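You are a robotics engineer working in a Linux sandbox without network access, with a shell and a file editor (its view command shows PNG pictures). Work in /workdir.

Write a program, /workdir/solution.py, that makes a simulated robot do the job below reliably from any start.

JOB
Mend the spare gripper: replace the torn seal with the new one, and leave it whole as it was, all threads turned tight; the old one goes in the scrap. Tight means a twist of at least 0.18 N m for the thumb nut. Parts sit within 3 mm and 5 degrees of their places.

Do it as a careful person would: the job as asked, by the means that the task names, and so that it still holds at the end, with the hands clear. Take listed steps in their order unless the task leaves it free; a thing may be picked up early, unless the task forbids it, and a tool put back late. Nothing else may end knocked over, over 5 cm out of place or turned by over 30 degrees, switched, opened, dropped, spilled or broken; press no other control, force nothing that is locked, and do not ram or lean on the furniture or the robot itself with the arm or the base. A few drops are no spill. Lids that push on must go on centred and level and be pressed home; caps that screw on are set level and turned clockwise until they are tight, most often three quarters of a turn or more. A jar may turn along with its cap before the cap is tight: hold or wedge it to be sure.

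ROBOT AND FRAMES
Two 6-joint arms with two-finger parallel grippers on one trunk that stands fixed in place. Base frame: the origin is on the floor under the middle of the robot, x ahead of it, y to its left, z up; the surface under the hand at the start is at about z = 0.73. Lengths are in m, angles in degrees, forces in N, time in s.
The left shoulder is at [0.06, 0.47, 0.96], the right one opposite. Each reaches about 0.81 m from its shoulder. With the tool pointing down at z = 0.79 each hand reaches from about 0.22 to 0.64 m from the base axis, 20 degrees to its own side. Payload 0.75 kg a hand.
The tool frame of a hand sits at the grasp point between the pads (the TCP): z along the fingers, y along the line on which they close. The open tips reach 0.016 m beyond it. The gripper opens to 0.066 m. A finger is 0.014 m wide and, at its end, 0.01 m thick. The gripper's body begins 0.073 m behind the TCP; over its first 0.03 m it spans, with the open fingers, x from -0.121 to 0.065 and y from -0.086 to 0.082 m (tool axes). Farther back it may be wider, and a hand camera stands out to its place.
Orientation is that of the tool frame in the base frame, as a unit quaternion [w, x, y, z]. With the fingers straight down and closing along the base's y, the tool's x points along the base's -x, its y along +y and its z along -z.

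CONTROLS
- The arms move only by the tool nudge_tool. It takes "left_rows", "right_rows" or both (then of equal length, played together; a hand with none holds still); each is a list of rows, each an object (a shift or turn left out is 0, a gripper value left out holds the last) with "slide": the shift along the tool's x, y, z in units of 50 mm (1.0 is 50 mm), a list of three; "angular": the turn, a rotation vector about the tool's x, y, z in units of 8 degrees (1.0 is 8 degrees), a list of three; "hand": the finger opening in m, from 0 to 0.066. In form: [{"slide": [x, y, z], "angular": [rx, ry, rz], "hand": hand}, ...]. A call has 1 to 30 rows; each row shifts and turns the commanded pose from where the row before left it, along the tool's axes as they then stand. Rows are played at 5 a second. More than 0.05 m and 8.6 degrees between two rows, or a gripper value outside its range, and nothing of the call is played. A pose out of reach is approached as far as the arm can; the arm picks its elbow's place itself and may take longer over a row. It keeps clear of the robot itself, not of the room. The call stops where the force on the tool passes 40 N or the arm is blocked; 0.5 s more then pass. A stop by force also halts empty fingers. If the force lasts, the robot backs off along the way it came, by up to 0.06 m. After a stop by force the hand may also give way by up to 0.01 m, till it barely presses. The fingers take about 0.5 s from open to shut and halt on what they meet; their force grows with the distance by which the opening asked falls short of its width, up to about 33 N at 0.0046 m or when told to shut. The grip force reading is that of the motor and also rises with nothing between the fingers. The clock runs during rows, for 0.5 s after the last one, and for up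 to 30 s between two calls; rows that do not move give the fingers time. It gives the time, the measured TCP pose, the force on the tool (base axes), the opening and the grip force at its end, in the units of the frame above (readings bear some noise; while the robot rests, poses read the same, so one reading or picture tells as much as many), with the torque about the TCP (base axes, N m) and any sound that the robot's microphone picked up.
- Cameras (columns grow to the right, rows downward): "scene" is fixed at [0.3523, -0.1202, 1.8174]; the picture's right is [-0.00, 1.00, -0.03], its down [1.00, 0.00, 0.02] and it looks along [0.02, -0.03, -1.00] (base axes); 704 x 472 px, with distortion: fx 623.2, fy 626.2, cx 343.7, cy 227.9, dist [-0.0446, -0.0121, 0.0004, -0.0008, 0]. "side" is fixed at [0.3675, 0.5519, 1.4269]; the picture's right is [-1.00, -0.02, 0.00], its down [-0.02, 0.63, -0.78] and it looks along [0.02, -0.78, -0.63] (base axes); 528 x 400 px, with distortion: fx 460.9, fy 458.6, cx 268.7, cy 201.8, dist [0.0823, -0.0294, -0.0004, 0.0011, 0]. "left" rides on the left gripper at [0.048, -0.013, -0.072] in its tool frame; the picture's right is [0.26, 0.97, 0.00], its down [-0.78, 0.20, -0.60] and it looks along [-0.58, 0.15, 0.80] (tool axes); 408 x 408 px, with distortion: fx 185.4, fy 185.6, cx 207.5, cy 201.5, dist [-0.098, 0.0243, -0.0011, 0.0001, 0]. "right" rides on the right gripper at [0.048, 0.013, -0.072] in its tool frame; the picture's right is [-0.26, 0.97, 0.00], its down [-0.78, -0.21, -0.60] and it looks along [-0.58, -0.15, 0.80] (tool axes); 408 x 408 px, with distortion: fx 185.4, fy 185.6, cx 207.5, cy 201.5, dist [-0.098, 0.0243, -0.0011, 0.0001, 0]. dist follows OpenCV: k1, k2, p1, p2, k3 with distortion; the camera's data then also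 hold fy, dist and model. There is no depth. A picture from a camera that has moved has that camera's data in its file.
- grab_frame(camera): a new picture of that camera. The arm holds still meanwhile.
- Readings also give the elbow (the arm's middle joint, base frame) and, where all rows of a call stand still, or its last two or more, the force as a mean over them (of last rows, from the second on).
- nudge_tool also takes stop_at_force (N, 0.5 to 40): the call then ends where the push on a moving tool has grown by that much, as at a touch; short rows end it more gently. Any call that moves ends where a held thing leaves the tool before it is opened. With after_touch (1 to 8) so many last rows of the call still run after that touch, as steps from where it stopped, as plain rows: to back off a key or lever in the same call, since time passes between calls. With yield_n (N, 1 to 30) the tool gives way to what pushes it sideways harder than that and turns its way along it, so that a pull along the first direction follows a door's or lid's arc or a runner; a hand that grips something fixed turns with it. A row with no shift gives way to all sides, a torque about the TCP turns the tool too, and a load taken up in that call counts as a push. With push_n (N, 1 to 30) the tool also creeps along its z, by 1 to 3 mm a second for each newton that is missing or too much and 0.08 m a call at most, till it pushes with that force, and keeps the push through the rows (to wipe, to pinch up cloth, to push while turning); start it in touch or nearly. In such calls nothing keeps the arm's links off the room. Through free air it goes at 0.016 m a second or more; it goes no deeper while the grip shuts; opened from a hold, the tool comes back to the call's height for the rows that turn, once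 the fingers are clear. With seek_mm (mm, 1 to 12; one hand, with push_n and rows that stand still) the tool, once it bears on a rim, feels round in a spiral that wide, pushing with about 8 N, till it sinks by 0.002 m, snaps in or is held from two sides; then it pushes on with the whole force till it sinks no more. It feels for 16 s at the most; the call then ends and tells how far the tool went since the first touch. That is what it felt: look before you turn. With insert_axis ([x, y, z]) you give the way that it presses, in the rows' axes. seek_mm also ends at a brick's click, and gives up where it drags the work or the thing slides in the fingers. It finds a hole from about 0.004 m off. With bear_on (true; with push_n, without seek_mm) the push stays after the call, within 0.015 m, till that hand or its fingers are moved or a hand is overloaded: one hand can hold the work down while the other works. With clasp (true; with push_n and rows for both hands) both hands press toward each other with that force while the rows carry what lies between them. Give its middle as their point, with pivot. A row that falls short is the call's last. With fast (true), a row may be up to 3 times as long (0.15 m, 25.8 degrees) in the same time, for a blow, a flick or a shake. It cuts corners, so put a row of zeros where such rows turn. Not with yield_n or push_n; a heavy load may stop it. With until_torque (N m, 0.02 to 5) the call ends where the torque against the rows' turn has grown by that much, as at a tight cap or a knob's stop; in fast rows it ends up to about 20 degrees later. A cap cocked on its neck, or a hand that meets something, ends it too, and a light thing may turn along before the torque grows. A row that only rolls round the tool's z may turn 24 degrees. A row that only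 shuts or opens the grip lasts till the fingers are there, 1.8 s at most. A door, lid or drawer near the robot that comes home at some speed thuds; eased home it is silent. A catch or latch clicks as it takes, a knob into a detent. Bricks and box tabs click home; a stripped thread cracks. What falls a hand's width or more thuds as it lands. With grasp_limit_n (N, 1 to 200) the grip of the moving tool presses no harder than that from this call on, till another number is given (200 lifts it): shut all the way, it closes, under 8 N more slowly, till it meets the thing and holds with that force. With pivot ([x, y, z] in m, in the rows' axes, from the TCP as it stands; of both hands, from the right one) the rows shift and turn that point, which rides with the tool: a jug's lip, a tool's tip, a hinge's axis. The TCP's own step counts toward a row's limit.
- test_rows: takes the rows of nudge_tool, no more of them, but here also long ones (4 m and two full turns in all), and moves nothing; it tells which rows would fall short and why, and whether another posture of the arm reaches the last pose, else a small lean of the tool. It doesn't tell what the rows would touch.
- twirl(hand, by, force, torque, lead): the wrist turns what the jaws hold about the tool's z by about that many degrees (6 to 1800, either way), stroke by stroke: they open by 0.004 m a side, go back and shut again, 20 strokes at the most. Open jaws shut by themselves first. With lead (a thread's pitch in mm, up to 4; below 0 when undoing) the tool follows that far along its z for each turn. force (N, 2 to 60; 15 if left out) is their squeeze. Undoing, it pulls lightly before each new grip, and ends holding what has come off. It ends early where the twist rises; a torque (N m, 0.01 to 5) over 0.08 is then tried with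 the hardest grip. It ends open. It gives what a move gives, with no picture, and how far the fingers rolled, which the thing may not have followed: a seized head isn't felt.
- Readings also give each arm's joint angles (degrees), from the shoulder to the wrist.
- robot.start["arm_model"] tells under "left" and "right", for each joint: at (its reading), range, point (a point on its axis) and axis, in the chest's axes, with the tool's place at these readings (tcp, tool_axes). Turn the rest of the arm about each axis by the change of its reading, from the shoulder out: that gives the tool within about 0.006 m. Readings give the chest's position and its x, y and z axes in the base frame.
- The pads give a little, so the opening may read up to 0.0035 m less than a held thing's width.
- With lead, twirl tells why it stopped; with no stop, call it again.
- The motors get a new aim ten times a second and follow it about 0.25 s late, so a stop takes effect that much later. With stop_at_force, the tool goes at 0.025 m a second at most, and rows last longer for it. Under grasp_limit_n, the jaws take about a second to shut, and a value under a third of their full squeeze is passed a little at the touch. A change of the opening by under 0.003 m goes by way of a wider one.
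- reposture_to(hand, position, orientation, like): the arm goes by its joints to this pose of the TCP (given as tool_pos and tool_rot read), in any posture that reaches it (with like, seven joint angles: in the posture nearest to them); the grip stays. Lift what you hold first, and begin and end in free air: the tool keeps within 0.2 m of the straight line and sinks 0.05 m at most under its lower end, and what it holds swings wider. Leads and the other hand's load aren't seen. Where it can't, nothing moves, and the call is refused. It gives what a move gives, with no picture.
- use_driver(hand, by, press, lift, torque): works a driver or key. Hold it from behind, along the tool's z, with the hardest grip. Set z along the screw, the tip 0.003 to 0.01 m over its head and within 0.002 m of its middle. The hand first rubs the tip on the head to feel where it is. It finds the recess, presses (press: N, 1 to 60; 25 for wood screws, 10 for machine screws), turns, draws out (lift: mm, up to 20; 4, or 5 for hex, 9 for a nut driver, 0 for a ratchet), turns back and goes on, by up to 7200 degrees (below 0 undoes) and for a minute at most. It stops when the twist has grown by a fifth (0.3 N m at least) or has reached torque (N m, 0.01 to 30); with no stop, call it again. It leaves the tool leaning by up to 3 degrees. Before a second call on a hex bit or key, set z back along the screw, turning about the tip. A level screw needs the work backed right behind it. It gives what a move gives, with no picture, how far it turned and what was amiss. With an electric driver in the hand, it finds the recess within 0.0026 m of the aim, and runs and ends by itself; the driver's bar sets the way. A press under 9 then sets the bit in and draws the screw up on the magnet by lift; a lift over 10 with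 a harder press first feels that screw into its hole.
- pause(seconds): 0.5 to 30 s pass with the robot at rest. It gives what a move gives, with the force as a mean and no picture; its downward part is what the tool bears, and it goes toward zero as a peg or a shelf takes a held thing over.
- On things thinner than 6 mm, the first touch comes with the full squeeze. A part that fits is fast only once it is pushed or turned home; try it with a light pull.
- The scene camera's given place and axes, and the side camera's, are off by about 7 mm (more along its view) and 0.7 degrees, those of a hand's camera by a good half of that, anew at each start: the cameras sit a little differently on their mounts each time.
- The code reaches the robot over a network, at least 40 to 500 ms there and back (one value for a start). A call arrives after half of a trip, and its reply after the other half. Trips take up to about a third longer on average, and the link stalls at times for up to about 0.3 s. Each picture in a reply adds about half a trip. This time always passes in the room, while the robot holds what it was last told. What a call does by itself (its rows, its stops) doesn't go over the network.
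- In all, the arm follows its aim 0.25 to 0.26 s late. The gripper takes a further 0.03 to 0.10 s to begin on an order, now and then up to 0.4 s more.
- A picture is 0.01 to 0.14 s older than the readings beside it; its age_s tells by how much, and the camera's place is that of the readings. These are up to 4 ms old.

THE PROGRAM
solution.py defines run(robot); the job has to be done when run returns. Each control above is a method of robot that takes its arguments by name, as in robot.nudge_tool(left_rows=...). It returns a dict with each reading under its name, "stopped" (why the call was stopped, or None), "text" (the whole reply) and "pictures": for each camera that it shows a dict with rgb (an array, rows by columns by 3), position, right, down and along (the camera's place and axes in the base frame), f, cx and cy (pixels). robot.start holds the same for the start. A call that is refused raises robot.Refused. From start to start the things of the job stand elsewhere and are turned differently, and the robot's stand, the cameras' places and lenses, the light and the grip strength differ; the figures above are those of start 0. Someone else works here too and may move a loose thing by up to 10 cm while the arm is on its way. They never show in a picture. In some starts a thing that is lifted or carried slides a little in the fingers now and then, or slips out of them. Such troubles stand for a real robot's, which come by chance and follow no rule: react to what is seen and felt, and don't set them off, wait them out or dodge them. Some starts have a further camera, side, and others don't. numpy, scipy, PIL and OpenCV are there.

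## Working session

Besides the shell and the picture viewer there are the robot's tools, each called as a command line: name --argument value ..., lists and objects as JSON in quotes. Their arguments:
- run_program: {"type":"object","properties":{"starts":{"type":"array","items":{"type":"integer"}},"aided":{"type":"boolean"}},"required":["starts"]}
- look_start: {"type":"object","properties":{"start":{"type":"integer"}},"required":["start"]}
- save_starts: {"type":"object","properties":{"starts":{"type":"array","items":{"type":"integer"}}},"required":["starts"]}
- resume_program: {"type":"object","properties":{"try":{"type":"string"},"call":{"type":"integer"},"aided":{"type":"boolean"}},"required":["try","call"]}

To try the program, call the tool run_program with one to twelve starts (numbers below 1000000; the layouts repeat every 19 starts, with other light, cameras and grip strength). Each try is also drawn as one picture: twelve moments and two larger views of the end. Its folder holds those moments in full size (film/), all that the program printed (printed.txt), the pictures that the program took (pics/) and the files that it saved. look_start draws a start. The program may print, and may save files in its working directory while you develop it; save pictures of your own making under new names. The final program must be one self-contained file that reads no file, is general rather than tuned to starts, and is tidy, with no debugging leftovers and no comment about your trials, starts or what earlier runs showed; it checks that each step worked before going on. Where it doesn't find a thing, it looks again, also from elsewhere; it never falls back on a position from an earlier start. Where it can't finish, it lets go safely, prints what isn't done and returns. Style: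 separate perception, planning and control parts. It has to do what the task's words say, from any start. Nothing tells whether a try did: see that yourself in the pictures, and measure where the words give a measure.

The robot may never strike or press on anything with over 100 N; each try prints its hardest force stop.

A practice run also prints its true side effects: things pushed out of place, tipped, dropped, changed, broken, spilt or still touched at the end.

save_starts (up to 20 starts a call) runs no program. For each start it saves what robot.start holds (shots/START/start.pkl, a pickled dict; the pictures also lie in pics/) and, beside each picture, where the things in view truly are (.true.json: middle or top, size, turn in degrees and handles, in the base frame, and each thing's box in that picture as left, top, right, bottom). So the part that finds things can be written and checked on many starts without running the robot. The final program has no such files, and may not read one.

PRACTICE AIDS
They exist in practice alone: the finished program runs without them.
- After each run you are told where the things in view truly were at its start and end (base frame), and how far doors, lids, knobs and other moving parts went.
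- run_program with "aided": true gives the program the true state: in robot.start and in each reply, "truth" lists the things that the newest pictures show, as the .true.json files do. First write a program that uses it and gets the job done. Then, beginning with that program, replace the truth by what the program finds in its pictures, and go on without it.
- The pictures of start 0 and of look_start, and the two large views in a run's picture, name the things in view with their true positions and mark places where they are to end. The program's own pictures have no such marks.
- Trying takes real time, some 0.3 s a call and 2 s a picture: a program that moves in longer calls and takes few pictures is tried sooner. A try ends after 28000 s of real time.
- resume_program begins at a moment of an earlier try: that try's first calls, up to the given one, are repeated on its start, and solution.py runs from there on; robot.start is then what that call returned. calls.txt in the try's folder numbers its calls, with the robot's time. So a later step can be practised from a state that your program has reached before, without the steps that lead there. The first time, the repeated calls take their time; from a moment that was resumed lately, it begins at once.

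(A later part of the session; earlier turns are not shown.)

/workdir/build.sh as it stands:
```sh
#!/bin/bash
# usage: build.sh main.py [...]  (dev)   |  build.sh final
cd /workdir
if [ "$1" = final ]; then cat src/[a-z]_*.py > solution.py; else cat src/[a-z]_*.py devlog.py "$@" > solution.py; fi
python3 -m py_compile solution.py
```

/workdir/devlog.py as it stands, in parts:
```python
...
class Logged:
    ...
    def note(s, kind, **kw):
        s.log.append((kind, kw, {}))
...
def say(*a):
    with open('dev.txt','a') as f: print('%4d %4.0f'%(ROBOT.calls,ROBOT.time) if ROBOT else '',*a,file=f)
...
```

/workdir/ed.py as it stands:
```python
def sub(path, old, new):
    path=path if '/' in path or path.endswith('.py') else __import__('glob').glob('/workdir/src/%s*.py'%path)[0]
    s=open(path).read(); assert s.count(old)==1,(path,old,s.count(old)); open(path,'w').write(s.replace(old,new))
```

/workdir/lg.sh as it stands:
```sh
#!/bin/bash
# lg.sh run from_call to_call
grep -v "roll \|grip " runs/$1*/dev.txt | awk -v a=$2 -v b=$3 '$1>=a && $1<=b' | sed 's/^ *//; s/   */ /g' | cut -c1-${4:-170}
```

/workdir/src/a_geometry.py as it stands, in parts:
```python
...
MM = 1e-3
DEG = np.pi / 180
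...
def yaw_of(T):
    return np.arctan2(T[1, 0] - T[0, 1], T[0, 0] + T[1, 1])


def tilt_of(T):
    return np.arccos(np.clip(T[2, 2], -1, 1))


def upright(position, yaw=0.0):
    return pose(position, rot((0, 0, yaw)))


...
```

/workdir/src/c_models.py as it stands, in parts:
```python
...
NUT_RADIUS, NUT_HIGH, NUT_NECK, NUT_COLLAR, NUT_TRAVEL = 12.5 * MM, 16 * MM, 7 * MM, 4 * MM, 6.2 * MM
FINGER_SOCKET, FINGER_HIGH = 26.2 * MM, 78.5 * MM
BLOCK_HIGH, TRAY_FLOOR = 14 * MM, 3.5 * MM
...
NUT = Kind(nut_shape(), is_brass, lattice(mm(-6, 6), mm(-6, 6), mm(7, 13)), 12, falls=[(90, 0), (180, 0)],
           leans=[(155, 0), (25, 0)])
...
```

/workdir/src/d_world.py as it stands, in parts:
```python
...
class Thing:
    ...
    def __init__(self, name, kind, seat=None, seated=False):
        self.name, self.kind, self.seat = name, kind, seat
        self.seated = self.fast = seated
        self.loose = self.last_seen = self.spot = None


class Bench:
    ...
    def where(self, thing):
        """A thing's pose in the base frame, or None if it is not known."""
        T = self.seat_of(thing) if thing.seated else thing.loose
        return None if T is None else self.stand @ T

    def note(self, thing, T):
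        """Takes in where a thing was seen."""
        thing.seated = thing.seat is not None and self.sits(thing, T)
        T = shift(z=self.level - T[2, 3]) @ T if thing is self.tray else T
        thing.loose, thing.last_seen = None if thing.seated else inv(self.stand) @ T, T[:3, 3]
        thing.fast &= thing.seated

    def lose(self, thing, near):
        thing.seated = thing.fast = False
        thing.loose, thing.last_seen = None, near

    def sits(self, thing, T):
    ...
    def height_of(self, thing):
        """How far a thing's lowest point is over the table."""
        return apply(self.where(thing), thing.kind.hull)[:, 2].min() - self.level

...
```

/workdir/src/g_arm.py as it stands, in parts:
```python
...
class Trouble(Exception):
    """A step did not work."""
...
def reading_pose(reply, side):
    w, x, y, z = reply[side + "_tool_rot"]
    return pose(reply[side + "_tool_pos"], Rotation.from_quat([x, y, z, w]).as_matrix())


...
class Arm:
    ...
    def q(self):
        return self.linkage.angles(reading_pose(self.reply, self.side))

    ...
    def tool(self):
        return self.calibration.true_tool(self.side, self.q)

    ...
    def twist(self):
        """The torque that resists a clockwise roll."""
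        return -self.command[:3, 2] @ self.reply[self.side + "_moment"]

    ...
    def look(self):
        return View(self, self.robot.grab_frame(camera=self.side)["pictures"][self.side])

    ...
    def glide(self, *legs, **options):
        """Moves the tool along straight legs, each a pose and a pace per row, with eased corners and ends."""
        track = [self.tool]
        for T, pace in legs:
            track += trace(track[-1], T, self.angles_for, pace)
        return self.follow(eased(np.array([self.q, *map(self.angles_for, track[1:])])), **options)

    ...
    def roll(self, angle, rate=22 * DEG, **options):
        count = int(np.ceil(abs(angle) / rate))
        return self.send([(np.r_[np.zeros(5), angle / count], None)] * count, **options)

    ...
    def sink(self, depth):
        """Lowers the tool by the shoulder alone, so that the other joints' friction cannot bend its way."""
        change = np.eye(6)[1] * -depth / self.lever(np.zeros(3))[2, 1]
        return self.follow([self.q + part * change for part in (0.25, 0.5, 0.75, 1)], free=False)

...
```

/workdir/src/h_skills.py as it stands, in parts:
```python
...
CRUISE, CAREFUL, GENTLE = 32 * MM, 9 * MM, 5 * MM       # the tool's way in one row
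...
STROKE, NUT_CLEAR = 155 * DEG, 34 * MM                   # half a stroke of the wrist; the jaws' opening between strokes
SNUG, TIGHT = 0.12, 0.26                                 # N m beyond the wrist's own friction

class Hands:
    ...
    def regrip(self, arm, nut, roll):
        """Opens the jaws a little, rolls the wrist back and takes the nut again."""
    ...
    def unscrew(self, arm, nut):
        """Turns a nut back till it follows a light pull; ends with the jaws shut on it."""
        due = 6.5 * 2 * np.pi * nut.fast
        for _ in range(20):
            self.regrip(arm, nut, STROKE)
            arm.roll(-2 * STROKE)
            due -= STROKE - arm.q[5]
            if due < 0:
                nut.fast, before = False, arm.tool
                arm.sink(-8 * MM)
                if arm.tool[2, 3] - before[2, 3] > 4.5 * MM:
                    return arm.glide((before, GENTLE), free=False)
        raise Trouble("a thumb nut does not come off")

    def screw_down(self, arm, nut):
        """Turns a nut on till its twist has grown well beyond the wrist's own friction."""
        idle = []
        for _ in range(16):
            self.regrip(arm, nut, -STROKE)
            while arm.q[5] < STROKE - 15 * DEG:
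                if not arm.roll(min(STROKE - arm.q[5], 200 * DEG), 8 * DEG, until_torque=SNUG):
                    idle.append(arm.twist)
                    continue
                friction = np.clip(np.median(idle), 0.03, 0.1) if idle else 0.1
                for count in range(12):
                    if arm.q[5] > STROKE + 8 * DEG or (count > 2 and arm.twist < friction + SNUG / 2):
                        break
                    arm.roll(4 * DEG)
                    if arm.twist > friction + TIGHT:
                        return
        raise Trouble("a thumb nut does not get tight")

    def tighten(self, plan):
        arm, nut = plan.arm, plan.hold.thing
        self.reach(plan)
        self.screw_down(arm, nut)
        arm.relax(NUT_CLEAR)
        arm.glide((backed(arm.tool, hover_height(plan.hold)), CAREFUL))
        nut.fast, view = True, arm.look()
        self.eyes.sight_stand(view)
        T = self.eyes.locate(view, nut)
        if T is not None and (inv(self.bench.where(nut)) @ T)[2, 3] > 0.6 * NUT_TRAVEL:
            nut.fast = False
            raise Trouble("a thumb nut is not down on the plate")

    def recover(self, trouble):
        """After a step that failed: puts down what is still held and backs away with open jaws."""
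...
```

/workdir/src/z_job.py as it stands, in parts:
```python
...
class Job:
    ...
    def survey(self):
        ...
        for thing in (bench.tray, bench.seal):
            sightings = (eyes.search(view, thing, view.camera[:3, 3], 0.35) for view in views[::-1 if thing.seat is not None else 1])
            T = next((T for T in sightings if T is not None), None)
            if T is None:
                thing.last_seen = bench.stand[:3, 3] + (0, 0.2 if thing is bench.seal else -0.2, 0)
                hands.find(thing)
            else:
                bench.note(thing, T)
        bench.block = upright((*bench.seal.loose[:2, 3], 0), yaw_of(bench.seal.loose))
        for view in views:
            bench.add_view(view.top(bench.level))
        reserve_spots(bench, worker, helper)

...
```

View /workdir/runs/019_start7/film.png

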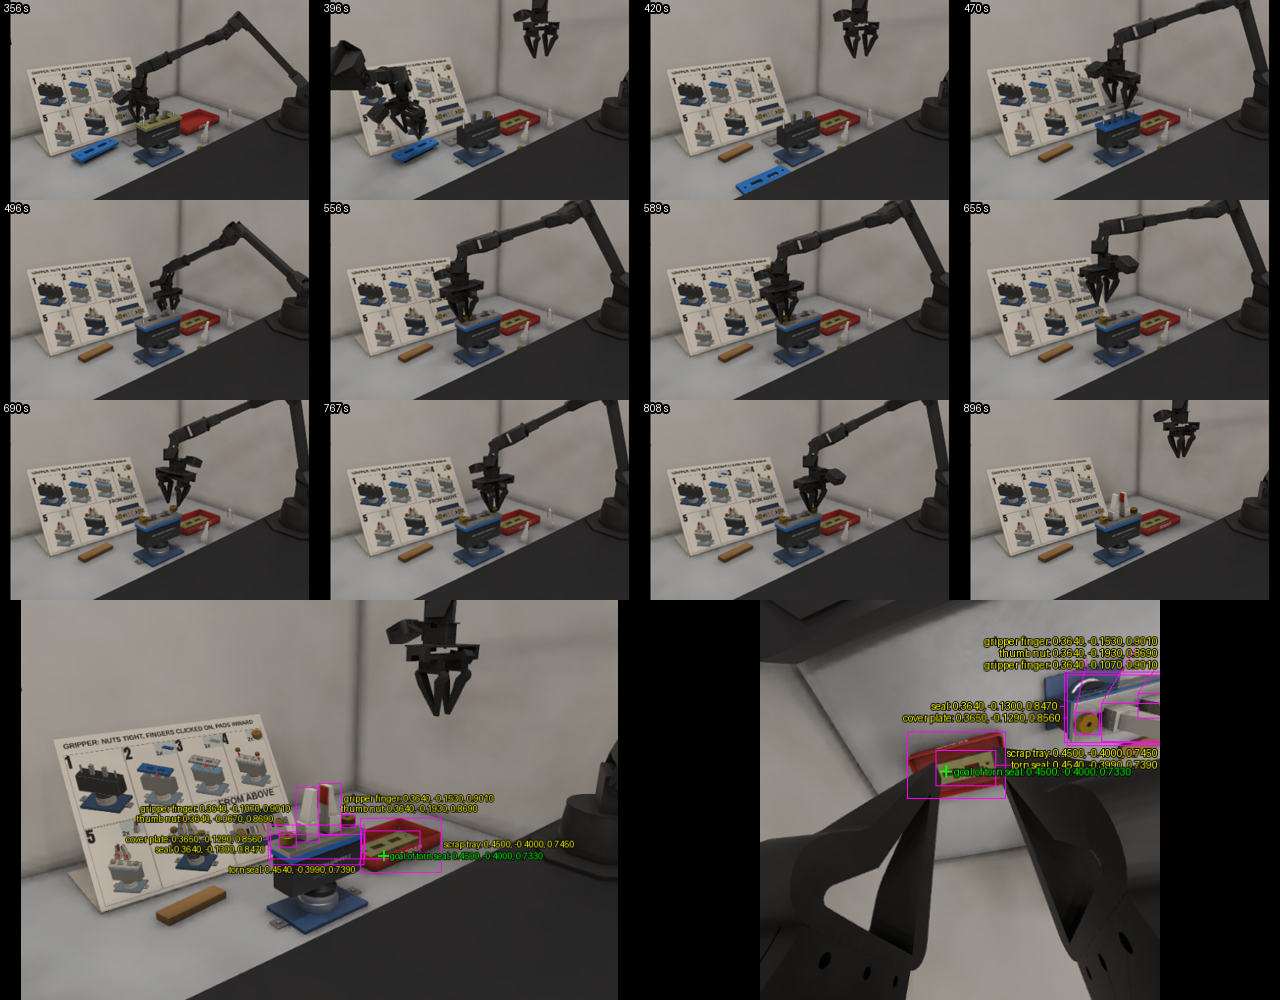

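```bash
cd /workdir; grep "roll " runs/019_start7/dev.txt | awk '($1>=240 && $1<=263) || ($1>=312 && $1<=325)' | sed 's/^ *//; s/   */ /g' | cut -c1-130
```

```text
242 605 roll 200 q5 45 twist 0.058 (354.1 -68.2 148.5 yaw 8 lean 1) F [2.5 2.2 2.7] w 24.8
243 609 roll 110 q5 155 twist 0.031 (354.1 -68.0 148.3 yaw -102 lean 1) F [-0.3 -0.5 0.5] w 24.8
247 622 roll 200 q5 44 twist 0.033 (353.3 -68.5 148.7 yaw 8 lean 1) F [ 0.8 1. -0.1] w 23.8
248 625 roll 111 q5 155 twist 0.009 (354.3 -67.8 148.4 yaw -102 lean 1) F [0.6 1.2 0.8] w 23.8
252 637 roll 200 q5 45 twist -0.021 (353.5 -68.4 148.3 yaw 8 lean 1) F [1.6 0.1 0.9] w 24.7
253 641 roll 110 q5 155 twist 0.149 (354.1 -67.5 148.1 yaw -102 lean 1) F [ 2. 2.7 -0.6] w 24.7
257 648 roll 200 q5 -140 twist -0.196 (354.5 -68.2 148.4 yaw -167 lean 1) F [1.6 3.5 1.8] w 24.0
258 649 roll 4 q5 -139 twist 0.202 (354.4 -68.2 148.4 yaw -168 lean 1) F [-0.2 -0.2 -0.2] w 24.0
259 650 roll 4 q5 -135 twist 0.215 (354.4 -68.3 148.4 yaw -172 lean 1) F [-1.8 -2.1 -0.8] w 24.0
260 650 roll 4 q5 -132 twist 0.297 (354.3 -68.3 148.4 yaw -176 lean 1) F [-0.7 -2.1 0.9] w 23.9
312 785 roll 110 q5 155 twist -0.023 (355.4 -193.7 150.5 yaw -113 lean 0) F [-1.9 -2.2 -0.7] w 24.2
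316 797 roll 200 q5 45 twist -0.035 (354.3 -194.2 150.9 yaw -3 lean 0) F [-2.4 -1.1 0.9] w 24.9
317 801 roll 110 q5 154 twist 0.130 (355.5 -193.5 150.5 yaw -112 lean 0) F [1.9 1.6 0.7] w 24.9
321 808 roll 200 q5 -142 twist -0.207 (357.3 -194.3 151.4 yaw -176 lean 0) F [-1.1 0. -0.4] w 23.7
322 809 roll 4 q5 -141 twist 0.291 (357.3 -194.3 151.5 yaw -177 lean 0) F [-0.3 -1.3 0.1] w 23.7
```

```bash
cd /workdir; wc -l runs/019_start7/calls.txt; sed -n '1,2p;258,263p' runs/019_start7/calls.txt | cut -c1-150; cat > x_res.py <<'E'
def main(robot):
    def tw(r): 
        R=reading_pose(r,'right');return '%.3f'%(-R[:3,2]@r['right_moment'])
    z={'slide':[0,0,0]}
    for k in range(4): say('still',tw(robot.nudge_tool(right_rows=[z])),tw(robot.nudge_tool(right_rows=[z]*6)))
    for k in range(30):
        r=robot.nudge_tool(right_rows=[{'angular':[0,0,.5]},z,z,z,z]);say('q5 %.1f'%r['right_joint angles'][6],tw(r),r['right_gripper_width'],r['right_wrist_force'])
    say(r['text'])
E
./build.sh x_res.py
```

```text
361 runs/019_start7/calls.txt
1 2.8 s nudge_tool
2 2.9 s grab_frame
258 648.9 s nudge_tool
259 649.7 s nudge_tool
260 650.5 s nudge_tool
261 651.9 s nudge_tool
262 654.8 s nudge_tool
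263 654.9 s grab_frame
```

resume_program --try "runs/019_start7" --call 260 --aided true

```text
start 7: the program ran to its end; ended at 708 s after 38 calls; force stops 0; side effects: gr nut0 is still touched; picture: runs/020_start7/film.png
truly, at the start (base frame, m): seal middle [0.496, 0.031, 0.749], turned -80.0 degrees; cover plate middle [0.364, -0.13, 0.856], turned -90.0 degrees; thumb nut middle [0.364, -0.067, 0.869], turned -90.0 degrees; gripper finger middle [0.364, -0.107, 0.901], turned -90.0 degrees; thumb nut middle [0.364, -0.193, 0.869], turned -90.0 degrees; gripper finger middle [0.364, -0.153, 0.901], turned 90.0 degrees; torn seal middle [0.364, -0.13, 0.847], turned -90.0 degrees; scrap top [0.454, -0.4, 0.733], turned -90.0 degrees; seal block middle [0.496, 0.031, 0.737], turned -80.0 degrees; scrap tray middle [0.454, -0.4, 0.745], turned -90.0 degrees; leaflet middle [0.663, -0.054, 0.863], turned -91.0 degrees
truly, at the end (base frame, m): seal middle [0.364, -0.13, 0.847], turned -90.0 degrees; cover plate middle [0.365, -0.129, 0.856], turned -90.0 degrees; thumb nut middle [0.364, -0.067, 0.869], turned -89.0 degrees; gripper finger middle [0.322, -0.316, 0.769], turned -150.0 degrees; thumb nut middle [0.281, -0.246, 0.738], turned 20.0 degrees; gripper finger middle [0.332, -0.488, 0.769], turned 30.0 degrees; torn seal middle [0.451, -0.399, 0.739], turned -90.0 degrees; scrap top [0.449, -0.4, 0.733], turned -90.0 degrees; seal block middle [0.496, 0.031, 0.737], turned -80.0 degrees; garnish board middle [0.299, 0.445, 0.803], turned 0.0 degrees; garnish board middle [0.299, 0.49, 0.803], turned 0.0 degrees; leaflet middle [0.663, -0.054, 0.863], turned -91.0 degrees; garnish board middle [0.299, 0.535, 0.803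], turned 0.0 degrees; beaker middle [0.464, 0.445, 0.771], turned 90.0 degrees; board block middle [0.299, 0.49, 0.743], turned -90.0 degrees; beaker middle [0.464, 0.545, 0.771], turned 90.0 degrees
```

```bash
cd /workdir; cat runs/020_start7/dev.txt | sed 's/^ *//; s/   */ /g' | cut -c1-400
```

```text
2 652 still 0.267 0.231
4 655 still 0.199 0.160
6 658 still 0.138 0.149
8 660 still 0.130 0.102
9 662 q5 -125.9 0.368 0.0236 [-1.3, -2.2, 0.5]
10 664 q5 -122.3 0.427 0.024 [1.5, 1.2, 1.3]
11 665 q5 -118.5 0.402 0.024 [2.1, 2.4, 2.8]
12 667 q5 -114.8 0.506 0.0243 [0.6, -1.4, 0.3]
13 668 q5 -110.2 0.425 0.0243 [2.1, 0.7, 1.4]
14 670 q5 -106.1 0.371 0.0245 [-2.4, -3.1, 0.9]
15 671 q5 -101.5 0.322 0.0247 [-0.7, -1.6, 0.3]
16 673 q5 -97.1 0.246 0.0248 [-0.9, -2.5, 0.7]
17 675 q5 -92.8 0.166 0.0247 [-1.5, -3.3, -0.4]
18 676 q5 -88.4 0.182 0.0246 [2.1, 1.5, 3.6]
19 678 q5 -84.2 0.088 0.0242 [1.6, 1.9, 2.8]
20 679 q5 -80.7 0.201 0.024 [-2.0, -3.6, 0.5]
21 681 q5 -77.8 0.347 0.024 [-0.9, -2.6, -0.1]
22 683 q5 -74.8 0.465 0.024 [-1.0, -1.6, 0.0]
23 684 q5 -70.2 0.371 0.0243 [-0.1, -0.6, -0.2]
24 686 q5 -65.9 0.340 0.025 [2.6, 3.4, 1.0]
25 687 q5 -61.7 0.286 0.0248 [2.2, 3.4, 0.6]
26 689 q5 -57.2 0.238 0.0248 [1.0, 2.2, -0.2]
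27 691 q5 -52.8 0.223 0.0247 [2.6, 2.1, 0.5]
28 692 q5 -48.6 0.095 0.0245 [1.3, 3.3, 0.7]
29 694 q5 -44.2 0.114 0.0241 [0.9, 1.7, 0.4]
30 695 q5 -41.5 0.289 0.0239 [1.9, 1.5, 0.6]
31 697 q5 -38.4 0.434 0.0239 [2.1, 0.7, -0.2]
32 699 q5 -35.1 0.508 0.0243 [3.2, 2.5, 1.8]
33 700 q5 -30.2 0.341 0.0248 [0.7, -1.1, -0.3]
34 702 q5 -25.8 0.350 0.0248 [1.9, 3.3, 2.7]
35 703 q5 -21.5 0.274 0.0249 [4.0, 5.2, 4.2]
36 705 q5 -16.8 0.199 0.0249 [3.6, 5.4, 3.3]
37 706 q5 -12.8 0.168 0.0249 [3.7, 4.6, 2.4]
38 708 q5 -8.0 0.029 0.0244 [0.1, -0.1, 0.1]
38 708 time: 708.2
left_tool_pos: [0.3032, 0.3549, 1.0518]
left_tool_rot: [0.0, -0.012, 1.0, -0.009]
left_wrist_force: [-0.5, 0.7, 0.3]
left_mean force: [-0.14, 0.01, -0.06]
left_moment: [0.0, -0.02, 0.02]
left_gripper_width: 0.0641
left_finger_force: 0.1
left_joint angles: [24.6, -17.3, 0.0, 109.7, 1.0, 87.2, 25.9]
left_elbow: [0.0334, 0.4825, 1.2645]
right_tool_pos: [0.3592, -0.0614, 0.8812]
right_tool_rot: [0.017, -0.496, 0.868, 0.034]
right_wrist_force: [0.1, -0.1, 0.1]
right_mean force: [0.7, 0.48, 0.15]
right_moment: [0.15, 0.02, 0.03]
right_gripper_width: 0.0244
right_finger_force: 32.7
right_joint angles: [52.7, 32.7, 0.0, 76.8, 3.1, 67.3, -8.0]
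right_elbow: [0.1901, -0.3018, 1.1803]
right joints allow a turn about the tool's z of: [180.0, -160.0]
chest position: [0.0001, 0.0001, 0.96]
chest axes: [[1.0, 0.0, 0.0], [0.0, 1.0, 0.0], [0.0, 0.0, 1.0]]
38 708 END 0 pictures
```

```bash
cd /workdir; python3 - <<'E'
from ed import sub
s=open('src/h_skills.py').read()
a=s.index('    def screw_down(');b=s.index('    def tighten(')
s=s[:a]+'''    def screw_down(self, arm, nut):
        """Turns a nut on till it is tight; one that binds too soon is turned back and started anew."""
        idle = []
        for _ in range(20):
            self.regrip(arm, nut, -STROKE)
            while arm.q[5] < STROKE - 15 * DEG:
                before = arm.q[5]
                stopped = arm.roll(min(STROKE - before, 200 * DEG), 8 * DEG, until_torque=SNUG)
                nut.turned += arm.q[5] - before
                if not stopped:
                    idle.append(arm.twist)
                elif self.draws_tight(arm, np.clip(np.median(idle), 0.03, 0.1) if idle else 0.1):
                    if nut.turned > 0.7 * NUT_THREAD:
                        return
                    return self.unscrew(arm, nut)
        raise Trouble("a thumb nut does not get tight")

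    @staticmethod
    def draws_tight(arm, friction):
        """Turns on in small steps; true if the twist grows to the full, or if the jaws slip round at nearly that."""
        peak = 0
        for count in range(20):
            arm.roll(3 * DEG)
            twist = arm.twist - friction
            peak = max(peak, twist)
            if twist > TIGHT or (peak > FIRM and twist < peak - SNUG):
                return True
            if arm.q[5] > STROKE + 8 * DEG or (count > 2 and twist < SNUG / 2):
                break
        return False

'''+s[b:]
open('src/h_skills.py','w').write(s)
sub('h_skills','SNUG, TIGHT = 0.12, 0.26                                 #','SNUG, FIRM, TIGHT = 0.12, 0.23, 0.31                     #')
sub('h_skills','''        due = 6.5 * 2 * np.pi * nut.fast
        for _ in range(20):
            self.regrip(arm, nut, STROKE)
            arm.roll(-2 * STROKE)
            due -= STROKE - arm.q[5]
            if due < 0:
                nut.fast, before = False, arm.tool
                arm.sink(-8 * MM)
                if arm.tool[2, 3] - before[2, 3] > 4.5 * MM:
                    return arm.glide((before, GENTLE), free=False)
''','''        for _ in range(20):
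            self.regrip(arm, nut, STROKE)
            arm.roll(-2 * STROKE)
            nut.turned -= STROKE - arm.q[5]
            if nut.turned < -0.05 * NUT_THREAD:
                nut.fast, nut.turned, before = False, 0.0, arm.tool
                arm.sink(-8 * MM)
                if arm.tool[2, 3] - before[2, 3] > 4.5 * MM:
                    return arm.glide((before, GENTLE), free=False)
''')
sub('h_skills','''        nut.fast, view = True, arm.look()
''','''        if not nut.turned:
            raise Trouble("a thumb nut did not start straight")
        nut.fast, view = True, arm.look()
''')
sub('c_models','FINGER_SOCKET, FINGER_HIGH','NUT_THREAD = 6.2 * 2 * np.pi\nFINGER_SOCKET, FINGER_HIGH')
sub('d_world','''        self.seated = self.fast = seated
''','''        self.seated = self.fast = seated
        self.turned = NUT_THREAD * (kind is NUT)
''')
sub('d_world','''        thing.loose, thing.last_seen = None, near
''','''        thing.loose, thing.last_seen, thing.turned = None, near, 0.0
''')
sub('d_world','''        thing.fast &= thing.seated
''','''        thing.fast &= thing.seated
        if thing is self.seal and tilt_of(T) < 3 * DEG and (self.block is None or abs(self.height_of(thing) - BLOCK_HIGH) < 6 * MM):
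            self.block = upright((*thing.loose[:2, 3], 0), yaw_of(thing.loose))
''')
sub('d_world','''if thing is self.seal and tilt_of(T) < 3 * DEG and (self.block is None or abs(self.height_of(thing) - BLOCK_HIGH) < 6 * MM):''','''if thing is self.seal and tilt_of(T) < 3 * DEG and abs(T[2, 3] - self.level - BLOCK_HIGH) < 6 * MM:''')
sub('z_job','''        bench.block = upright((*bench.seal.loose[:2, 3], 0), yaw_of(bench.seal.loose))
''','''        T = bench.where(bench.seal)
        bench.note(bench.seal, upright((*T[:2, 3], bench.level + BLOCK_HIGH), yaw_of(T)))
''')
sub('g_arm','return -self.command[:3, 2] @ self.reply','return -reading_pose(self.reply, self.side)[:3, 2] @ self.reply')
E
grep -n "NUT_THREAD" src/c_models.py; ./build.sh; ls runs/019_start7
```

```text
calls.txt
ck_05.pkl
ck_06.pkl
ck_07.pkl
ck_08.pkl
ck_09.pkl
ck_10.pkl
ck_11.pkl
dev.txt
film
film.png
log.pkl
pics
printed.txt
solution.pyTraceback (most recent call last):
  File "<stdin>", line 63, in <module>
  File "/workdir/ed.py", line 3, in sub
    s=open(path).read(); assert s.count(old)==1,(path,old,s.count(old)); open(path,'w').write(s.replace(old,new))
                                ^^^^^^^^^^^^^^^
AssertionError: ('/workdir/src/c_models.py', 'FINGER_SOCKET, FINGER_HIGH', 2)
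```

```bash
cd /workdir; python3 - <<'E'
from ed import sub
sub('c_models','\nFINGER_SOCKET, FINGER_HIGH =','\nNUT_THREAD = 6.2 * 2 * np.pi\nFINGER_SOCKET, FINGER_HIGH =')
sub('d_world','''        self.seated = self.fast = seated
''','''        self.seated = self.fast = seated
        self.turned = NUT_THREAD * (kind is NUT)
''')
sub('d_world','''        thing.loose, thing.last_seen = None, near
''','''        thing.loose, thing.last_seen, thing.turned = None, near, 0.0
''')
sub('d_world','''        thing.fast &= thing.seated
''','''        thing.fast &= thing.seated
        if thing is self.seal and tilt_of(T) < 3 * DEG and abs(T[2, 3] - self.level - BLOCK_HIGH) < 6 * MM:
            self.block = upright((*thing.loose[:2, 3], 0), yaw_of(thing.loose))
''')
sub('z_job','''        bench.block = upright((*bench.seal.loose[:2, 3], 0), yaw_of(bench.seal.loose))
''','''        T = bench.where(bench.seal)
        bench.note(bench.seal, upright((*T[:2, 3], bench.level + BLOCK_HIGH), yaw_of(T)))
''')
sub('g_arm','return -self.command[:3, 2] @ self.reply','return -reading_pose(self.reply, self.side)[:3, 2] @ self.reply')
E
./build.sh
```

```text
(no output)
```

run_program --starts '[0,8,10,12]' --aided true

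```text
start 0: the program ran to its end; ended at 818 s after 325 calls; force stops 1, the hardest at 40 N; side effects: none; picture: runs/021_start0/film.png
truly, at the start (base frame, m): seal middle [0.376, 0.017, 0.749], turned -83.0 degrees; cover plate middle [0.414, -0.13, 0.856], turned -90.0 degrees; thumb nut middle [0.414, -0.067, 0.869], turned -90.0 degrees; gripper finger middle [0.414, -0.107, 0.901], turned -90.0 degrees; thumb nut middle [0.414, -0.193, 0.869], turned -90.0 degrees; gripper finger middle [0.414, -0.153, 0.901], turned 90.0 degrees; torn seal middle [0.414, -0.13, 0.847], turned -90.0 degrees; scrap top [0.504, -0.4, 0.733], turned -90.0 degrees; seal block middle [0.376, 0.017, 0.737], turned -83.0 degrees
truly, at the end (base frame, m): seal middle [0.415, -0.129, 0.847], turned -90.0 degrees; cover plate middle [0.414, -0.131, 0.856], turned -90.0 degrees; thumb nut middle [0.414, -0.067, 0.869], turned -20.0 degrees; gripper finger middle [0.353, -0.34, 0.769], turned -121.0 degrees; thumb nut middle [0.444, -0.257, 0.738], turned 177.0 degrees; gripper finger middle [0.363, -0.474, 0.769], turned 59.0 degrees; torn seal middle [0.502, -0.398, 0.739], turned -90.0 degrees; scrap top [0.499, -0.4, 0.733], turned -90.0 degrees; garnish board middle [0.349, 0.445, 0.803], turned 0.0 degrees; board block middle [0.349, 0.49, 0.743], turned -90.0 degrees; beaker middle [0.514, 0.445, 0.771], turned 90.0 degrees; scrap tray middle [0.499, -0.4, 0.745], turned -90.0 degrees
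trying again: the new seal has shifted in the jaws
trying again: the thumb nut is not where it was
trying again: there is no way to take the thumb nut
trying again: the thumb nut is not where it was
trying again: the thumb nut is not where it was
trying again: the thumb nut is not where it was
trying again: the thumb nut is not where it was
trying again: the thumb nut is not where it was
trying again: the thumb nut is not where it was
trying again: the thumb nut is not where it was
trying again: the thumb nut is not where it was
trying again: the thumb nut is not where it was
trying again: the thumb nut is not where it was
stopped: the thumb nut could not be brought to the seat
not done: thumb nut to the seat
not done: finger to the seat
not done: finger to the seat

start 8: the program ran to its end; ended at 1061 s after 404 calls; force stops 1, the hardest at 40 N; side effects: none; picture: runs/021_start8/film.png
truly, at the start (base frame, m): seal middle [0.448, 0.038, 0.749], turned -63.0 degrees; cover plate middle [0.414, -0.13, 0.856], turned -90.0 degrees; thumb nut middle [0.414, -0.067, 0.869], turned -90.0 degrees; gripper finger middle [0.414, -0.107, 0.901], turned -90.0 degrees; thumb nut middle [0.414, -0.193, 0.869], turned -90.0 degrees; gripper finger middle [0.414, -0.153, 0.901], turned 90.0 degrees; torn seal middle [0.414, -0.13, 0.847], turned -90.0 degrees; scrap top [0.389, -0.281, 0.733], turned -21.0 degrees; scrap tray middle [0.389, -0.281, 0.745], turned -21.0 degrees; seal block middle [0.448, 0.038, 0.737], turned -63.0 degrees
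truly, at the end (base frame, m): seal middle [0.414, -0.13, 0.847], turned -90.0 degrees; cover plate middle [0.415, -0.129, 0.856], turned -90.0 degrees; thumb nut middle [0.414, -0.067, 0.869], turned -108.0 degrees; gripper finger middle [0.414, -0.107, 0.901], turned -90.0 degrees; thumb nut middle [0.414, -0.193, 0.869], turned 28.0 degrees; gripper finger middle [0.414, -0.153, 0.901], turned 90.0 degrees; torn seal middle [0.405, -0.284, 0.739], turned -20.0 degrees; scrap top [0.392, -0.283, 0.733], turned -16.0 degrees; garnish board middle [0.349, 0.445, 0.803], turned 0.0 degrees; garnish board middle [0.349, 0.49, 0.803], turned 0.0 degrees; garnish board middle [0.349, 0.535, 0.803], turned 0.0 degrees; scrap tray middle [0.392, -0.283, 0.745], turned -16.0 degrees; board block middle [0.349, 0.49, 0.743], turned -90.0 degrees; beaker middle [0.514, 0.445, 0.771], turned 90.0 degrees; beaker middle [0.514, 0.545, 0.771], turned 90.0 degrees
trying again: the right hand met something on its way
trying again: the thumb nut slipped out of the jaws
trying again: the thumb nut is not where it was

start 10: the program ran to its end; ended at 958 s after 377 calls; force stops 0; side effects: none; picture: runs/021_start10/film.png
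truly, at the start (base frame, m): seal middle [0.369, 0.078, 0.749], turned -100.0 degrees; cover plate middle [0.364, -0.13, 0.856], turned -90.0 degrees; thumb nut middle [0.364, -0.067, 0.869], turned -90.0 degrees; gripper finger middle [0.364, -0.107, 0.901], turned -90.0 degrees; thumb nut middle [0.364, -0.193, 0.869], turned -90.0 degrees; gripper finger middle [0.364, -0.153, 0.901], turned 90.0 degrees; torn seal middle [0.364, -0.13, 0.847], turned -90.0 degrees; scrap top [0.454, -0.4, 0.733], turned -90.0 degrees; seal block middle [0.369, 0.078, 0.737], turned -100.0 degrees; scrap tray middle [0.454, -0.4, 0.745], turned -90.0 degrees; leaflet middle [0.638, -0.074, 0.863], turned -87.0 degrees
truly, at the end (base frame, m): seal middle [0.364, -0.129, 0.847], turned -90.0 degrees; cover plate middle [0.364, -0.13, 0.856], turned -90.0 degrees; thumb nut middle [0.364, -0.067, 0.869], turned -30.0 degrees; gripper finger middle [0.364, -0.107, 0.901], turned -88.0 degrees; thumb nut middle [0.364, -0.193, 0.869], turned -118.0 degrees; gripper finger middle [0.364, -0.153, 0.901], turned 90.0 degrees; torn seal middle [0.46, -0.4, 0.739], turned -90.0 degrees; scrap top [0.457, -0.4, 0.733], turned -90.0 degrees; garnish board middle [0.299, 0.445, 0.803], turned 0.0 degrees; garnish board middle [0.299, 0.49, 0.803], turned 0.0 degrees; garnish board middle [0.299, 0.535, 0.803], turned 0.0 degrees; beaker middle [0.464, 0.445, 0.771], turned 90.0 degrees; board block middle [0.299, 0.49, 0.743], turned -90.0 degrees; scrap tray middle [0.457, -0.4, 0.745], turned -90.0 degrees; beaker middle [0.464, 0.545, 0.771], turned 90.0 degrees; seal block middle [0.369, 0.078, 0.737], turned -100.0 degrees
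trying again: the thumb nut is not where it was

start 12: the program ran to its end; ended at 586 s after 232 calls; force stops 0; side effects: none; picture: runs/021_start12/film.png
truly, at the start (base frame, m): seal middle [0.354, 0.119, 0.749], turned -78.0 degrees; cover plate middle [0.364, -0.13, 0.856], turned -90.0 degrees; thumb nut middle [0.364, -0.067, 0.869], turned -90.0 degrees; gripper finger middle [0.364, -0.107, 0.901], turned -90.0 degrees; thumb nut middle [0.364, -0.193, 0.869], turned -90.0 degrees; gripper finger middle [0.364, -0.153, 0.901], turned 90.0 degrees; torn seal middle [0.364, -0.13, 0.847], turned -90.0 degrees; scrap top [0.454, -0.4, 0.733], turned -90.0 degrees; scrap tray middle [0.454, -0.4, 0.745], turned -90.0 degrees; seal block middle [0.354, 0.119, 0.737], turned -78.0 degrees; leaflet middle [0.645, -0.199, 0.863], turned -87.0 degrees
truly, at the end (base frame, m): seal middle [0.364, -0.129, 0.847], turned -90.0 degrees; cover plate middle [0.364, -0.129, 0.856], turned -90.0 degrees; thumb nut middle [0.31, -0.02, 0.738], turned 122.0 degrees; gripper finger middle [0.495, -0.24, 0.769], turned -90.0 degrees; thumb nut middle [0.325, -0.441, 0.738], turned -87.0 degrees; gripper finger middle [0.494, -0.158, 0.769], turned 90.0 degrees; torn seal middle [0.46, -0.399, 0.739], turned -90.0 degrees; scrap top [0.463, -0.4, 0.733], turned -90.0 degrees; beaker middle [0.464, 0.445, 0.771], turned 90.0 degrees; scrap tray middle [0.463, -0.4, 0.745], turned -90.0 degrees; seal block middle [0.354, 0.119, 0.737], turned -78.0 degrees; leaflet middle [0.645, -0.199, 0.863], turned -87.0 degrees
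trying again: the thumb nut slipped out of the jaws
trying again: there is no way to take the thumb nut
trying again: there is no way to take the thumb nut
trying again: there is no way to take the thumb nut
trying again: there is no way to take the thumb nut
trying again: there is no way to take the thumb nut
trying again: there is no way to take the thumb nut
trying again: there is no way to take the thumb nut
trying again: there is no way to take the thumb nut
trying again: there is no way to take the thumb nut
trying again: there is no way to take the thumb nut
trying again: there is no way to take the thumb nut
trying again: there is no way to take the thumb nut
stopped: the thumb nut could not be brought to the seat
not done: thumb nut to the seat
not done: thumb nut to the seat
not done: finger to the seat
not done: finger to the seat
```

```bash
cd /workdir; grep -n ">>>\|BRING\| ! " runs/021_start0/dev.txt | sed 's/^[0-9]*: *//; s/   */ /g' | cut -c1-130 | head -32; echo; ./lg.sh 021_start0 150 172 150; echo; ./lg.sh 021_start0 258 285 150
```

```text
16 43 BRING finger table
24 74 ! None pop
28 81 BRING finger table
34 100 ! None pop
38 107 BRING thumb nut table
83 217 BRING thumb nut table
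127 323 BRING cover plate table
137 347 BRING torn seal tray
149 374 BRING new seal seat
158 396 >>> trying again: the new seal has shifted in the jaws
160 402 ! stopped in row 7 (right hand): the force on the tool passed its limit at 40 N (the readings are from after the stop); th
189 465 BRING cover plate seat
205 496 BRING thumb nut seat
265 658 ! stopped in row 3 (right hand): the torque grew by the amount asked; the commanded pose is now the measured one None
277 671 BRING thumb nut seat
279 675 >>> trying again: the thumb nut is not where it was
284 687 >>> trying again: there is no way to take the thumb nut
288 700 >>> trying again: the thumb nut is not where it was
292 712 >>> trying again: the thumb nut is not where it was
296 725 >>> trying again: the thumb nut is not where it was
300 737 >>> trying again: the thumb nut is not where it was
304 750 >>> trying again: the thumb nut is not where it was
308 763 >>> trying again: the thumb nut is not where it was
312 776 >>> trying again: the thumb nut is not where it was
316 788 >>> trying again: the thumb nut is not where it was
320 800 >>> trying again: the thumb nut is not where it was
324 813 >>> trying again: the thumb nut is not where it was
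324 813 >>> stopped: the thumb nut could not be brought to the seat
325 818 >>> not done: thumb nut to the seat
325 818 >>> not done: finger to the seat
325 818 >>> not done: finger to the seat

150 380 went right (368.5 31.5 68.4 yaw 98 lean 0) miss [-0.59 0.74 0.15] F [-2.6 -3.2 0. ]
151 380 locate p21 new seal (369.5 20.1 12.1 yaw 8 tilt 0) m0.77/n312 [-1.0 -0.6 -0.1 | 0.0 0.0 0.6] true-bel [ 6.49 -3.11 1.86] tilt 0
155 388 settle False 2 miss [-1.4 -2.2 -4.6 | 0.3 0.1 -0.2]
157 396 went right (381.9 -81.3 189.9 yaw 96 lean 4) miss [-28.35 36.96 15.62] F [-4.5 9. 8.6]
158 396 hold p22 False m0.20/n291 m0.21/n274 [0.0 0.0 0.0 | 0.0 0.0 0.0] true-bel [ 2.19 6.67 -1.15] tilt 79
158 396 >>> trying again: the new seal has shifted in the jaws
160 402 ! stopped in row 7 (right hand): the force on the tool passed its limit at 40 N (the readings are from after the stop); the commanded pose is 
163 411 went right (382.1 -77.9 199.9 yaw -1 lean 0) miss [ 2.9 -3.98 1.67] F [4.6 3.8 0.8]
164 411 search p23 new seal (False,) (349.6 7.3 8.2 yaw -15 tilt 12) m0.87/n344 m0.86/n344 m0.43/n322 true-bel [ 5.41 -2.99 4.92] tilt 13 1.2s
164 411 plan right final cost 0.12 from (349.6 7.3 11.9 yaw -15 tilt 12) tool (351.8 25.8 26.4 yaw 75 lean 12) to (410.4 -126.7 110.2 yaw 1 tilt 0) to
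165 416 went right (343.0 22.7 68.5 yaw 76 lean 13) miss [ 0.19 -0.36 -0.41] F [ 3. 5.7 -2.1]
166 416 locate p24 new seal (348.8 7.3 11.0 yaw -15 tilt 13) m0.82/n288 [-0.3 0.1 2.9 | -1.5 -1.0 0.3] true-bel [ 6.3 -3.14 2.12] tilt 13
169 422 settle True 2 miss [0.4 -0.2 -0.5 | -0.1 -0.2 0.3]
172 427 settle True 2 miss [-0.0 0.3 0.3 | -0.6 -0.2 0.0]

265 658 ! stopped in row 3 (right hand): the torque grew by the amount asked; the commanded pose is now the measured one None
277 671 stand p34 right True m0.75/n604 innov [0.7 1.0 -0.1 | -0.1 -0.3 0.1] 0.2s
277 671 locate p34 thumb nut (408.1 -62.7 125.7 yaw 0 tilt 0) m0.87/n30 [-1.3 0.7 -3.8 | 0.0 0.0 -1.0] true-bel [ 5.9 -4.32 5.33] tilt 0
277 671 CHECKPOINT 09
277 671 BRING thumb nut seat
277 671 plan right final cost 0.06 from (492.6 -239.4 -1.5 yaw 0 tilt 0) tool (492.6 -239.4 15.0 yaw -180 lean 0) to (411.7 -189.3 135.7 yaw -149 tilt
278 675 went right (495.3 -237.8 61.9 yaw -179 lean 0) miss [2.66 1.59 1.39] F [ 2.1 2.1 -1. ]
279 675 locate p35 thumb nut None m0.00/n44 expected (492.6 -239.4 -4.8 yaw 0 tilt 0) true-bel [-48.63 -17.65 4.78] tilt 0
279 675 >>> trying again: the thumb nut is not where it was
283 687 went right (493.9 -237.9 196.6 yaw 0 lean 0) miss [ 1.22 1.45 -1.87] F [4. 1.4 0.1]
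284 687 search p36 thumb nut (False,) (443.8 -251.1 -0.9 yaw 0 tilt 0) m1.00/n44 m0.70/n64 m0.38/n32 true-bel [ 0.18 -5.88 0.93] tilt 0 1.9s
284 687 plan NONE 0.1s
284 687 >>> trying again: there is no way to take the thumb nut
285 692 went right (441.8 -250.7 199.6 yaw -0 lean 0) miss [-1.97 0.45 1.1 ] F [ 1.1 0.9 -0.3]
```

```bash
cd /workdir; ./lg.sh 021_start0 83 149 200 | grep "plan\|locate\|let go"; ./lg.sh 021_start0 173 205 200 | grep "plan\|locate\|let go\|went";  ./lg.sh 021_start0 285 292 150; python3 pv.py runs/021_start0 4 408 21 22 23 35
```

```text
83 217 locate p13 thumb nut (271.4 -309.1 -0.8 yaw 0 tilt 0) m0.89/n44 [0.0 1.1 0.8 | 0.1 0.2 -89.9] true-bel [ 2.59 -0.95 0.77] tilt 0
83 217 plan right cost 0.45 from (411.2 -190.2 128.7 yaw 1 tilt 0) tool (411.2 -190.2 147.8 yaw 121 lean 0) to (490.0 -240.0 -2.3 yaw -90 tilt 0) tool (490.0 -240.0 16.8 yaw 180 lean 0) 0.8s
85 224 locate p14 thumb nut (411.4 -189.8 129.5 yaw 0 tilt 0) m0.89/n44 [0.0 -0.0 0.6 | 0.0 0.0 -1.0] true-bel [ 2.55 -3.22 1.54] tilt 0
124 319 let go (491.2 -239.5 -1.9 yaw -90 tilt 0) F [-4.5 -2.1 0.6]
127 323 locate p15 thumb nut (492.3 -239.9 -5.4 yaw 0 tilt 0) m0.93/n44 [0.4 1.1 -3.5 | -0.5 0.1 89.9] true-bel [ 4.73 -5.1 5.39] tilt 0
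127 323 plan right cost 0.29 from (410.4 -126.8 119.9 yaw 1 tilt 0) tool (410.4 -126.8 132.4 yaw 91 lean 0) to (290.0 -170.0 1.4 yaw 0 tilt 0) tool (290.0 -170.0 13.9 yaw 90 lean 0) 1.5s
129 330 locate p16 cover plate (410.4 -126.7 120.0 yaw 1 tilt 0) m0.95/n316 [-0.0 0.0 0.1 | 0.0 0.0 0.0] true-bel [ 3.57 -3.29 1.45] tilt 0
134 343 let go (288.7 -169.7 2.4 yaw -1 tilt 0) F [-3.2 -3. 9.8]
137 347 locate p17 cover plate (287.8 -169.9 -1.3 yaw -1 tilt 0) m0.99/n328 [-0.9 -0.2 -3.6 | -0.1 -0.2 0.1] true-bel [ 3.2 -1.06 0.77] tilt 0
137 347 plan right final cost 0.02 from (410.5 -126.8 110.0 yaw 1 tilt 0) tool (410.5 -126.8 122.5 yaw 91 lean 0) to (507.4 -392.6 5.0 yaw 0 tilt 0) tool (507.4 -392.6 17.5 yaw 90 lean 0) 0.6s
139 352 locate p18 torn seal (410.2 -126.8 110.4 yaw 1 tilt 0) m0.92/n298 [-0.2 -0.1 0.2 | 0.0 0.0 -0.0] true-bel [ 3.8 -3.21 1.61] tilt 0
144 364 locate p19 scrap tray (504.5 -392.3 -4.3 yaw 1 tilt 0) m0.91/n35 [-2.9 0.3 -2.5 | 0.0 0.0 0.4] true-bel [-0.51 -7.71 4.3 ] tilt 0
146 370 let go (505.2 -391.4 2.4 yaw 1 tilt 0) F [-0.5 0.9 4.7]
149 374 locate p20 torn seal (501.9 -391.9 0.8 yaw 1 tilt 0) m0.91/n332 [-3.3 -0.4 -1.6 | -0.3 0.2 0.2] true-bel [ 0.1 -6.13 3.22] tilt 0
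149 374 locate p20 scrap tray (498.6 -393.4 -3.2 yaw 1 tilt 0) m0.99/n86 [-5.9 -1.0 -1.5 | 0.0 0.0 0.3] true-bel [ 0.36 -6.63 3.24] tilt 0
149 374 plan right final cost 0.08 from (370.5 20.9 12.2 yaw 8 tilt 0) tool (369.1 30.8 19.2 yaw 98 lean 0) to (410.4 -126.7 110.2 yaw 1 tilt 0) tool (410.2 -116.7 117.2 yaw 91 lean 0) 0.0s
174 433 went right (410.0 -106.1 177.4 yaw 91 lean 0) miss [-0.01 -0.03 -4.7 ] F [-0.2 1. -2.7]
186 461 let go (411.4 -125.5 110.5 yaw 1 tilt 0) F [2.9 2.5 6.8]
189 465 locate p26 new seal (410.7 -126.0 110.4 yaw 1 tilt 0) m0.90/n259 [0.2 0.5 0.2 | 0.0 0.0 0.2] true-bel [ 4.27 -2.96 1.6 ] tilt 0
189 465 plan right final cost 0.04 from (287.9 -169.8 -1.8 yaw -1 tilt 0) tool (287.9 -169.8 14.7 yaw 89 lean 0) to (410.5 -126.6 120.2 yaw 1 tilt 0) tool (410.5 -126.6 136.7 yaw 91 lean 0) 0.0s
190 469 went right (287.3 -171.0 53.9 yaw 89 lean 0) miss [-0.57 -1.23 0.66] F [-1. -2.7 -0.4]
191 469 locate p27 cover plate (287.5 -169.7 -1.0 yaw -1 tilt 0) m0.98/n334 [-0.4 0.1 0.0 | 0.0 0.0 -0.1] true-bel [ 3.49 -1.34 0.52] tilt 0
195 480 went right (411.7 -127.6 186.7 yaw 91 lean 0) miss [ 1.12 -1.27 1.34] F [-1. -0.5 -2. ]
202 492 let go (410.5 -126.8 120.5 yaw 1 tilt 0) F [-1. 0. 7.4]
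205 496 locate p29 cover plate (410.2 -126.8 120.5 yaw 1 tilt 0) m0.96/n308 [-0.2 -0.3 -0.1 | 0.0 0.0 0.2] true-bel [ 3.79 -4.22 1. ] tilt 0
205 496 plan right final cost 0.11 from (271.7 -308.2 -1.4 yaw -0 tilt 0) tool (271.7 -308.2 15.1 yaw -0 lean 0) to (409.3 -63.5 135.8 yaw 91 tilt 0) tool (409.3 -63.5 152.3 yaw 1 lean 0) 0.0s
285 692 went right (441.8 -250.7 199.6 yaw -0 lean 0) miss [-1.97 0.45 1.1 ] F [ 1.1 0.9 -0.3]
286 692 search p37 thumb nut (False,) (445.1 -251.8 -6.5 yaw 0 tilt 0) m1.00/n44 m0.69/n64 m0.36/n41 true-bel [-1.08 -5.24 6.55] tilt 0 2.0s
286 692 plan right cost 0.57 from (445.1 -251.8 -1.5 yaw 0 tilt 0) tool (445.1 -254.6 16.4 yaw -90 lean 20) to (630.0 -350.0 -1.5 yaw -30 tilt 0) tool
287 700 went right (445.6 -271.8 60.8 yaw -90 lean 20) miss [ 0.54 -0.9 -0.22] F [ 2. -0.4 -1.1]
288 700 locate p38 thumb nut None m1.00/n44 expected (445.1 -251.8 -6.5 yaw 0 tilt 0) true-bel [-1.08 -5.24 6.55] tilt 0
288 700 >>> trying again: the thumb nut is not where it was
289 705 went right (445.6 -251.2 198.6 yaw 0 lean 0) miss [0.54 0.59 0.09] F [3. 0.9 0.3]
290 705 search p39 thumb nut (False,) (445.0 -251.4 -6.6 yaw 0 tilt 0) m1.00/n44 m0.69/n64 m0.31/n41 true-bel [-0.99 -5.56 6.58] tilt 0 1.9s
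290 705 plan right cost 0.57 from (445.0 -251.4 -1.5 yaw 0 tilt 0) tool (445.0 -254.3 16.4 yaw -90 lean 20) to (630.0 -350.0 -1.5 yaw -30 tilt 0) tool
291 712 went right (445.2 -270.2 63.2 yaw -90 lean 20) miss [0.18 0.39 2.12] F [-0.2 0.3 -0.9]
292 712 locate p40 thumb nut None m1.00/n44 expected (445.0 -251.4 -6.6 yaw 0 tilt 0) true-bel [-0.99 -5.56 6.58] tilt 0
292 712 >>> trying again: the thumb nut is not where it was
```

View /workdir/tmp/m.png

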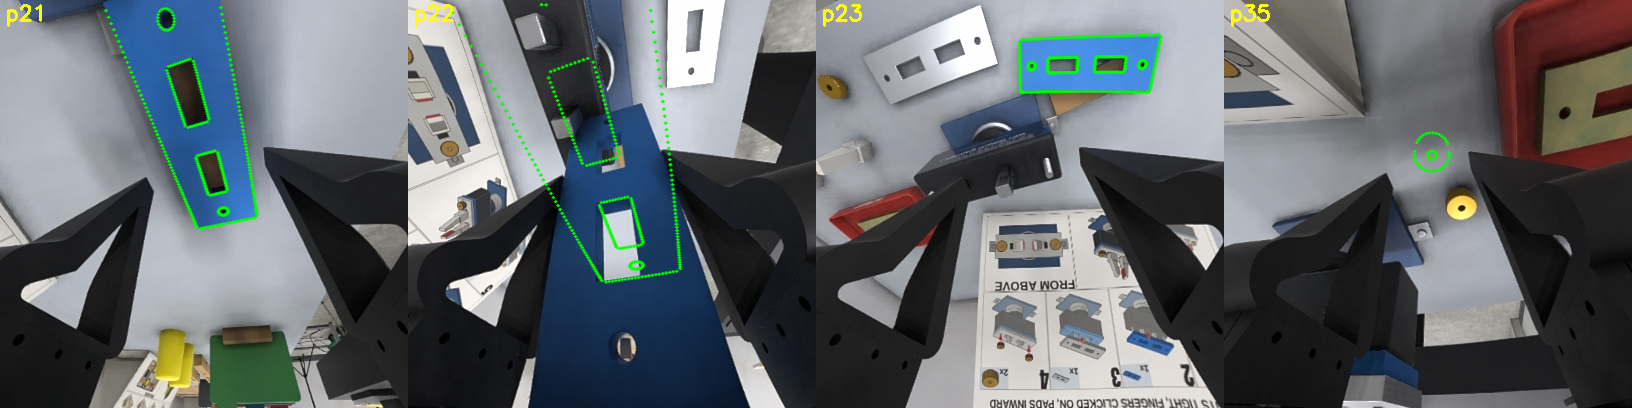

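```bash
cd /workdir; for s in 8 10 12; do echo == $s; grep ">>>\| ! " runs/021_start$s/dev.txt | grep -v "pop\|snap\|torque" | sed 's/^ *//; s/   */ /g' | cut -c1-130 | head -5; done; python3 pv.py runs/021_start0 3 300 38z 37z 38
```

```text
== 8
93 255 ! stopped in row 8 (right hand): the force on the tool passed its limit at 40 N (the readings are from after the stop); the
93 255 >>> trying again: the right hand met something on its way
95 258 ! stopped in row 6 (right hand): the held thing left the tool; the commanded pose is now the measured one None
95 258 >>> trying again: the thumb nut slipped out of the jaws
309 807 >>> trying again: the thumb nut is not where it was
== 10
272 680 >>> trying again: the thumb nut is not where it was
== 12
84 228 ! stopped in row 7 (right hand): the held thing left the tool; the commanded pose is now the measured one None
84 228 >>> trying again: the thumb nut slipped out of the jaws
209 529 >>> trying again: there is no way to take the thumb nut
211 535 >>> trying again: there is no way to take the thumb nut
213 540 >>> trying again: there is no way to take the thumb nut
```

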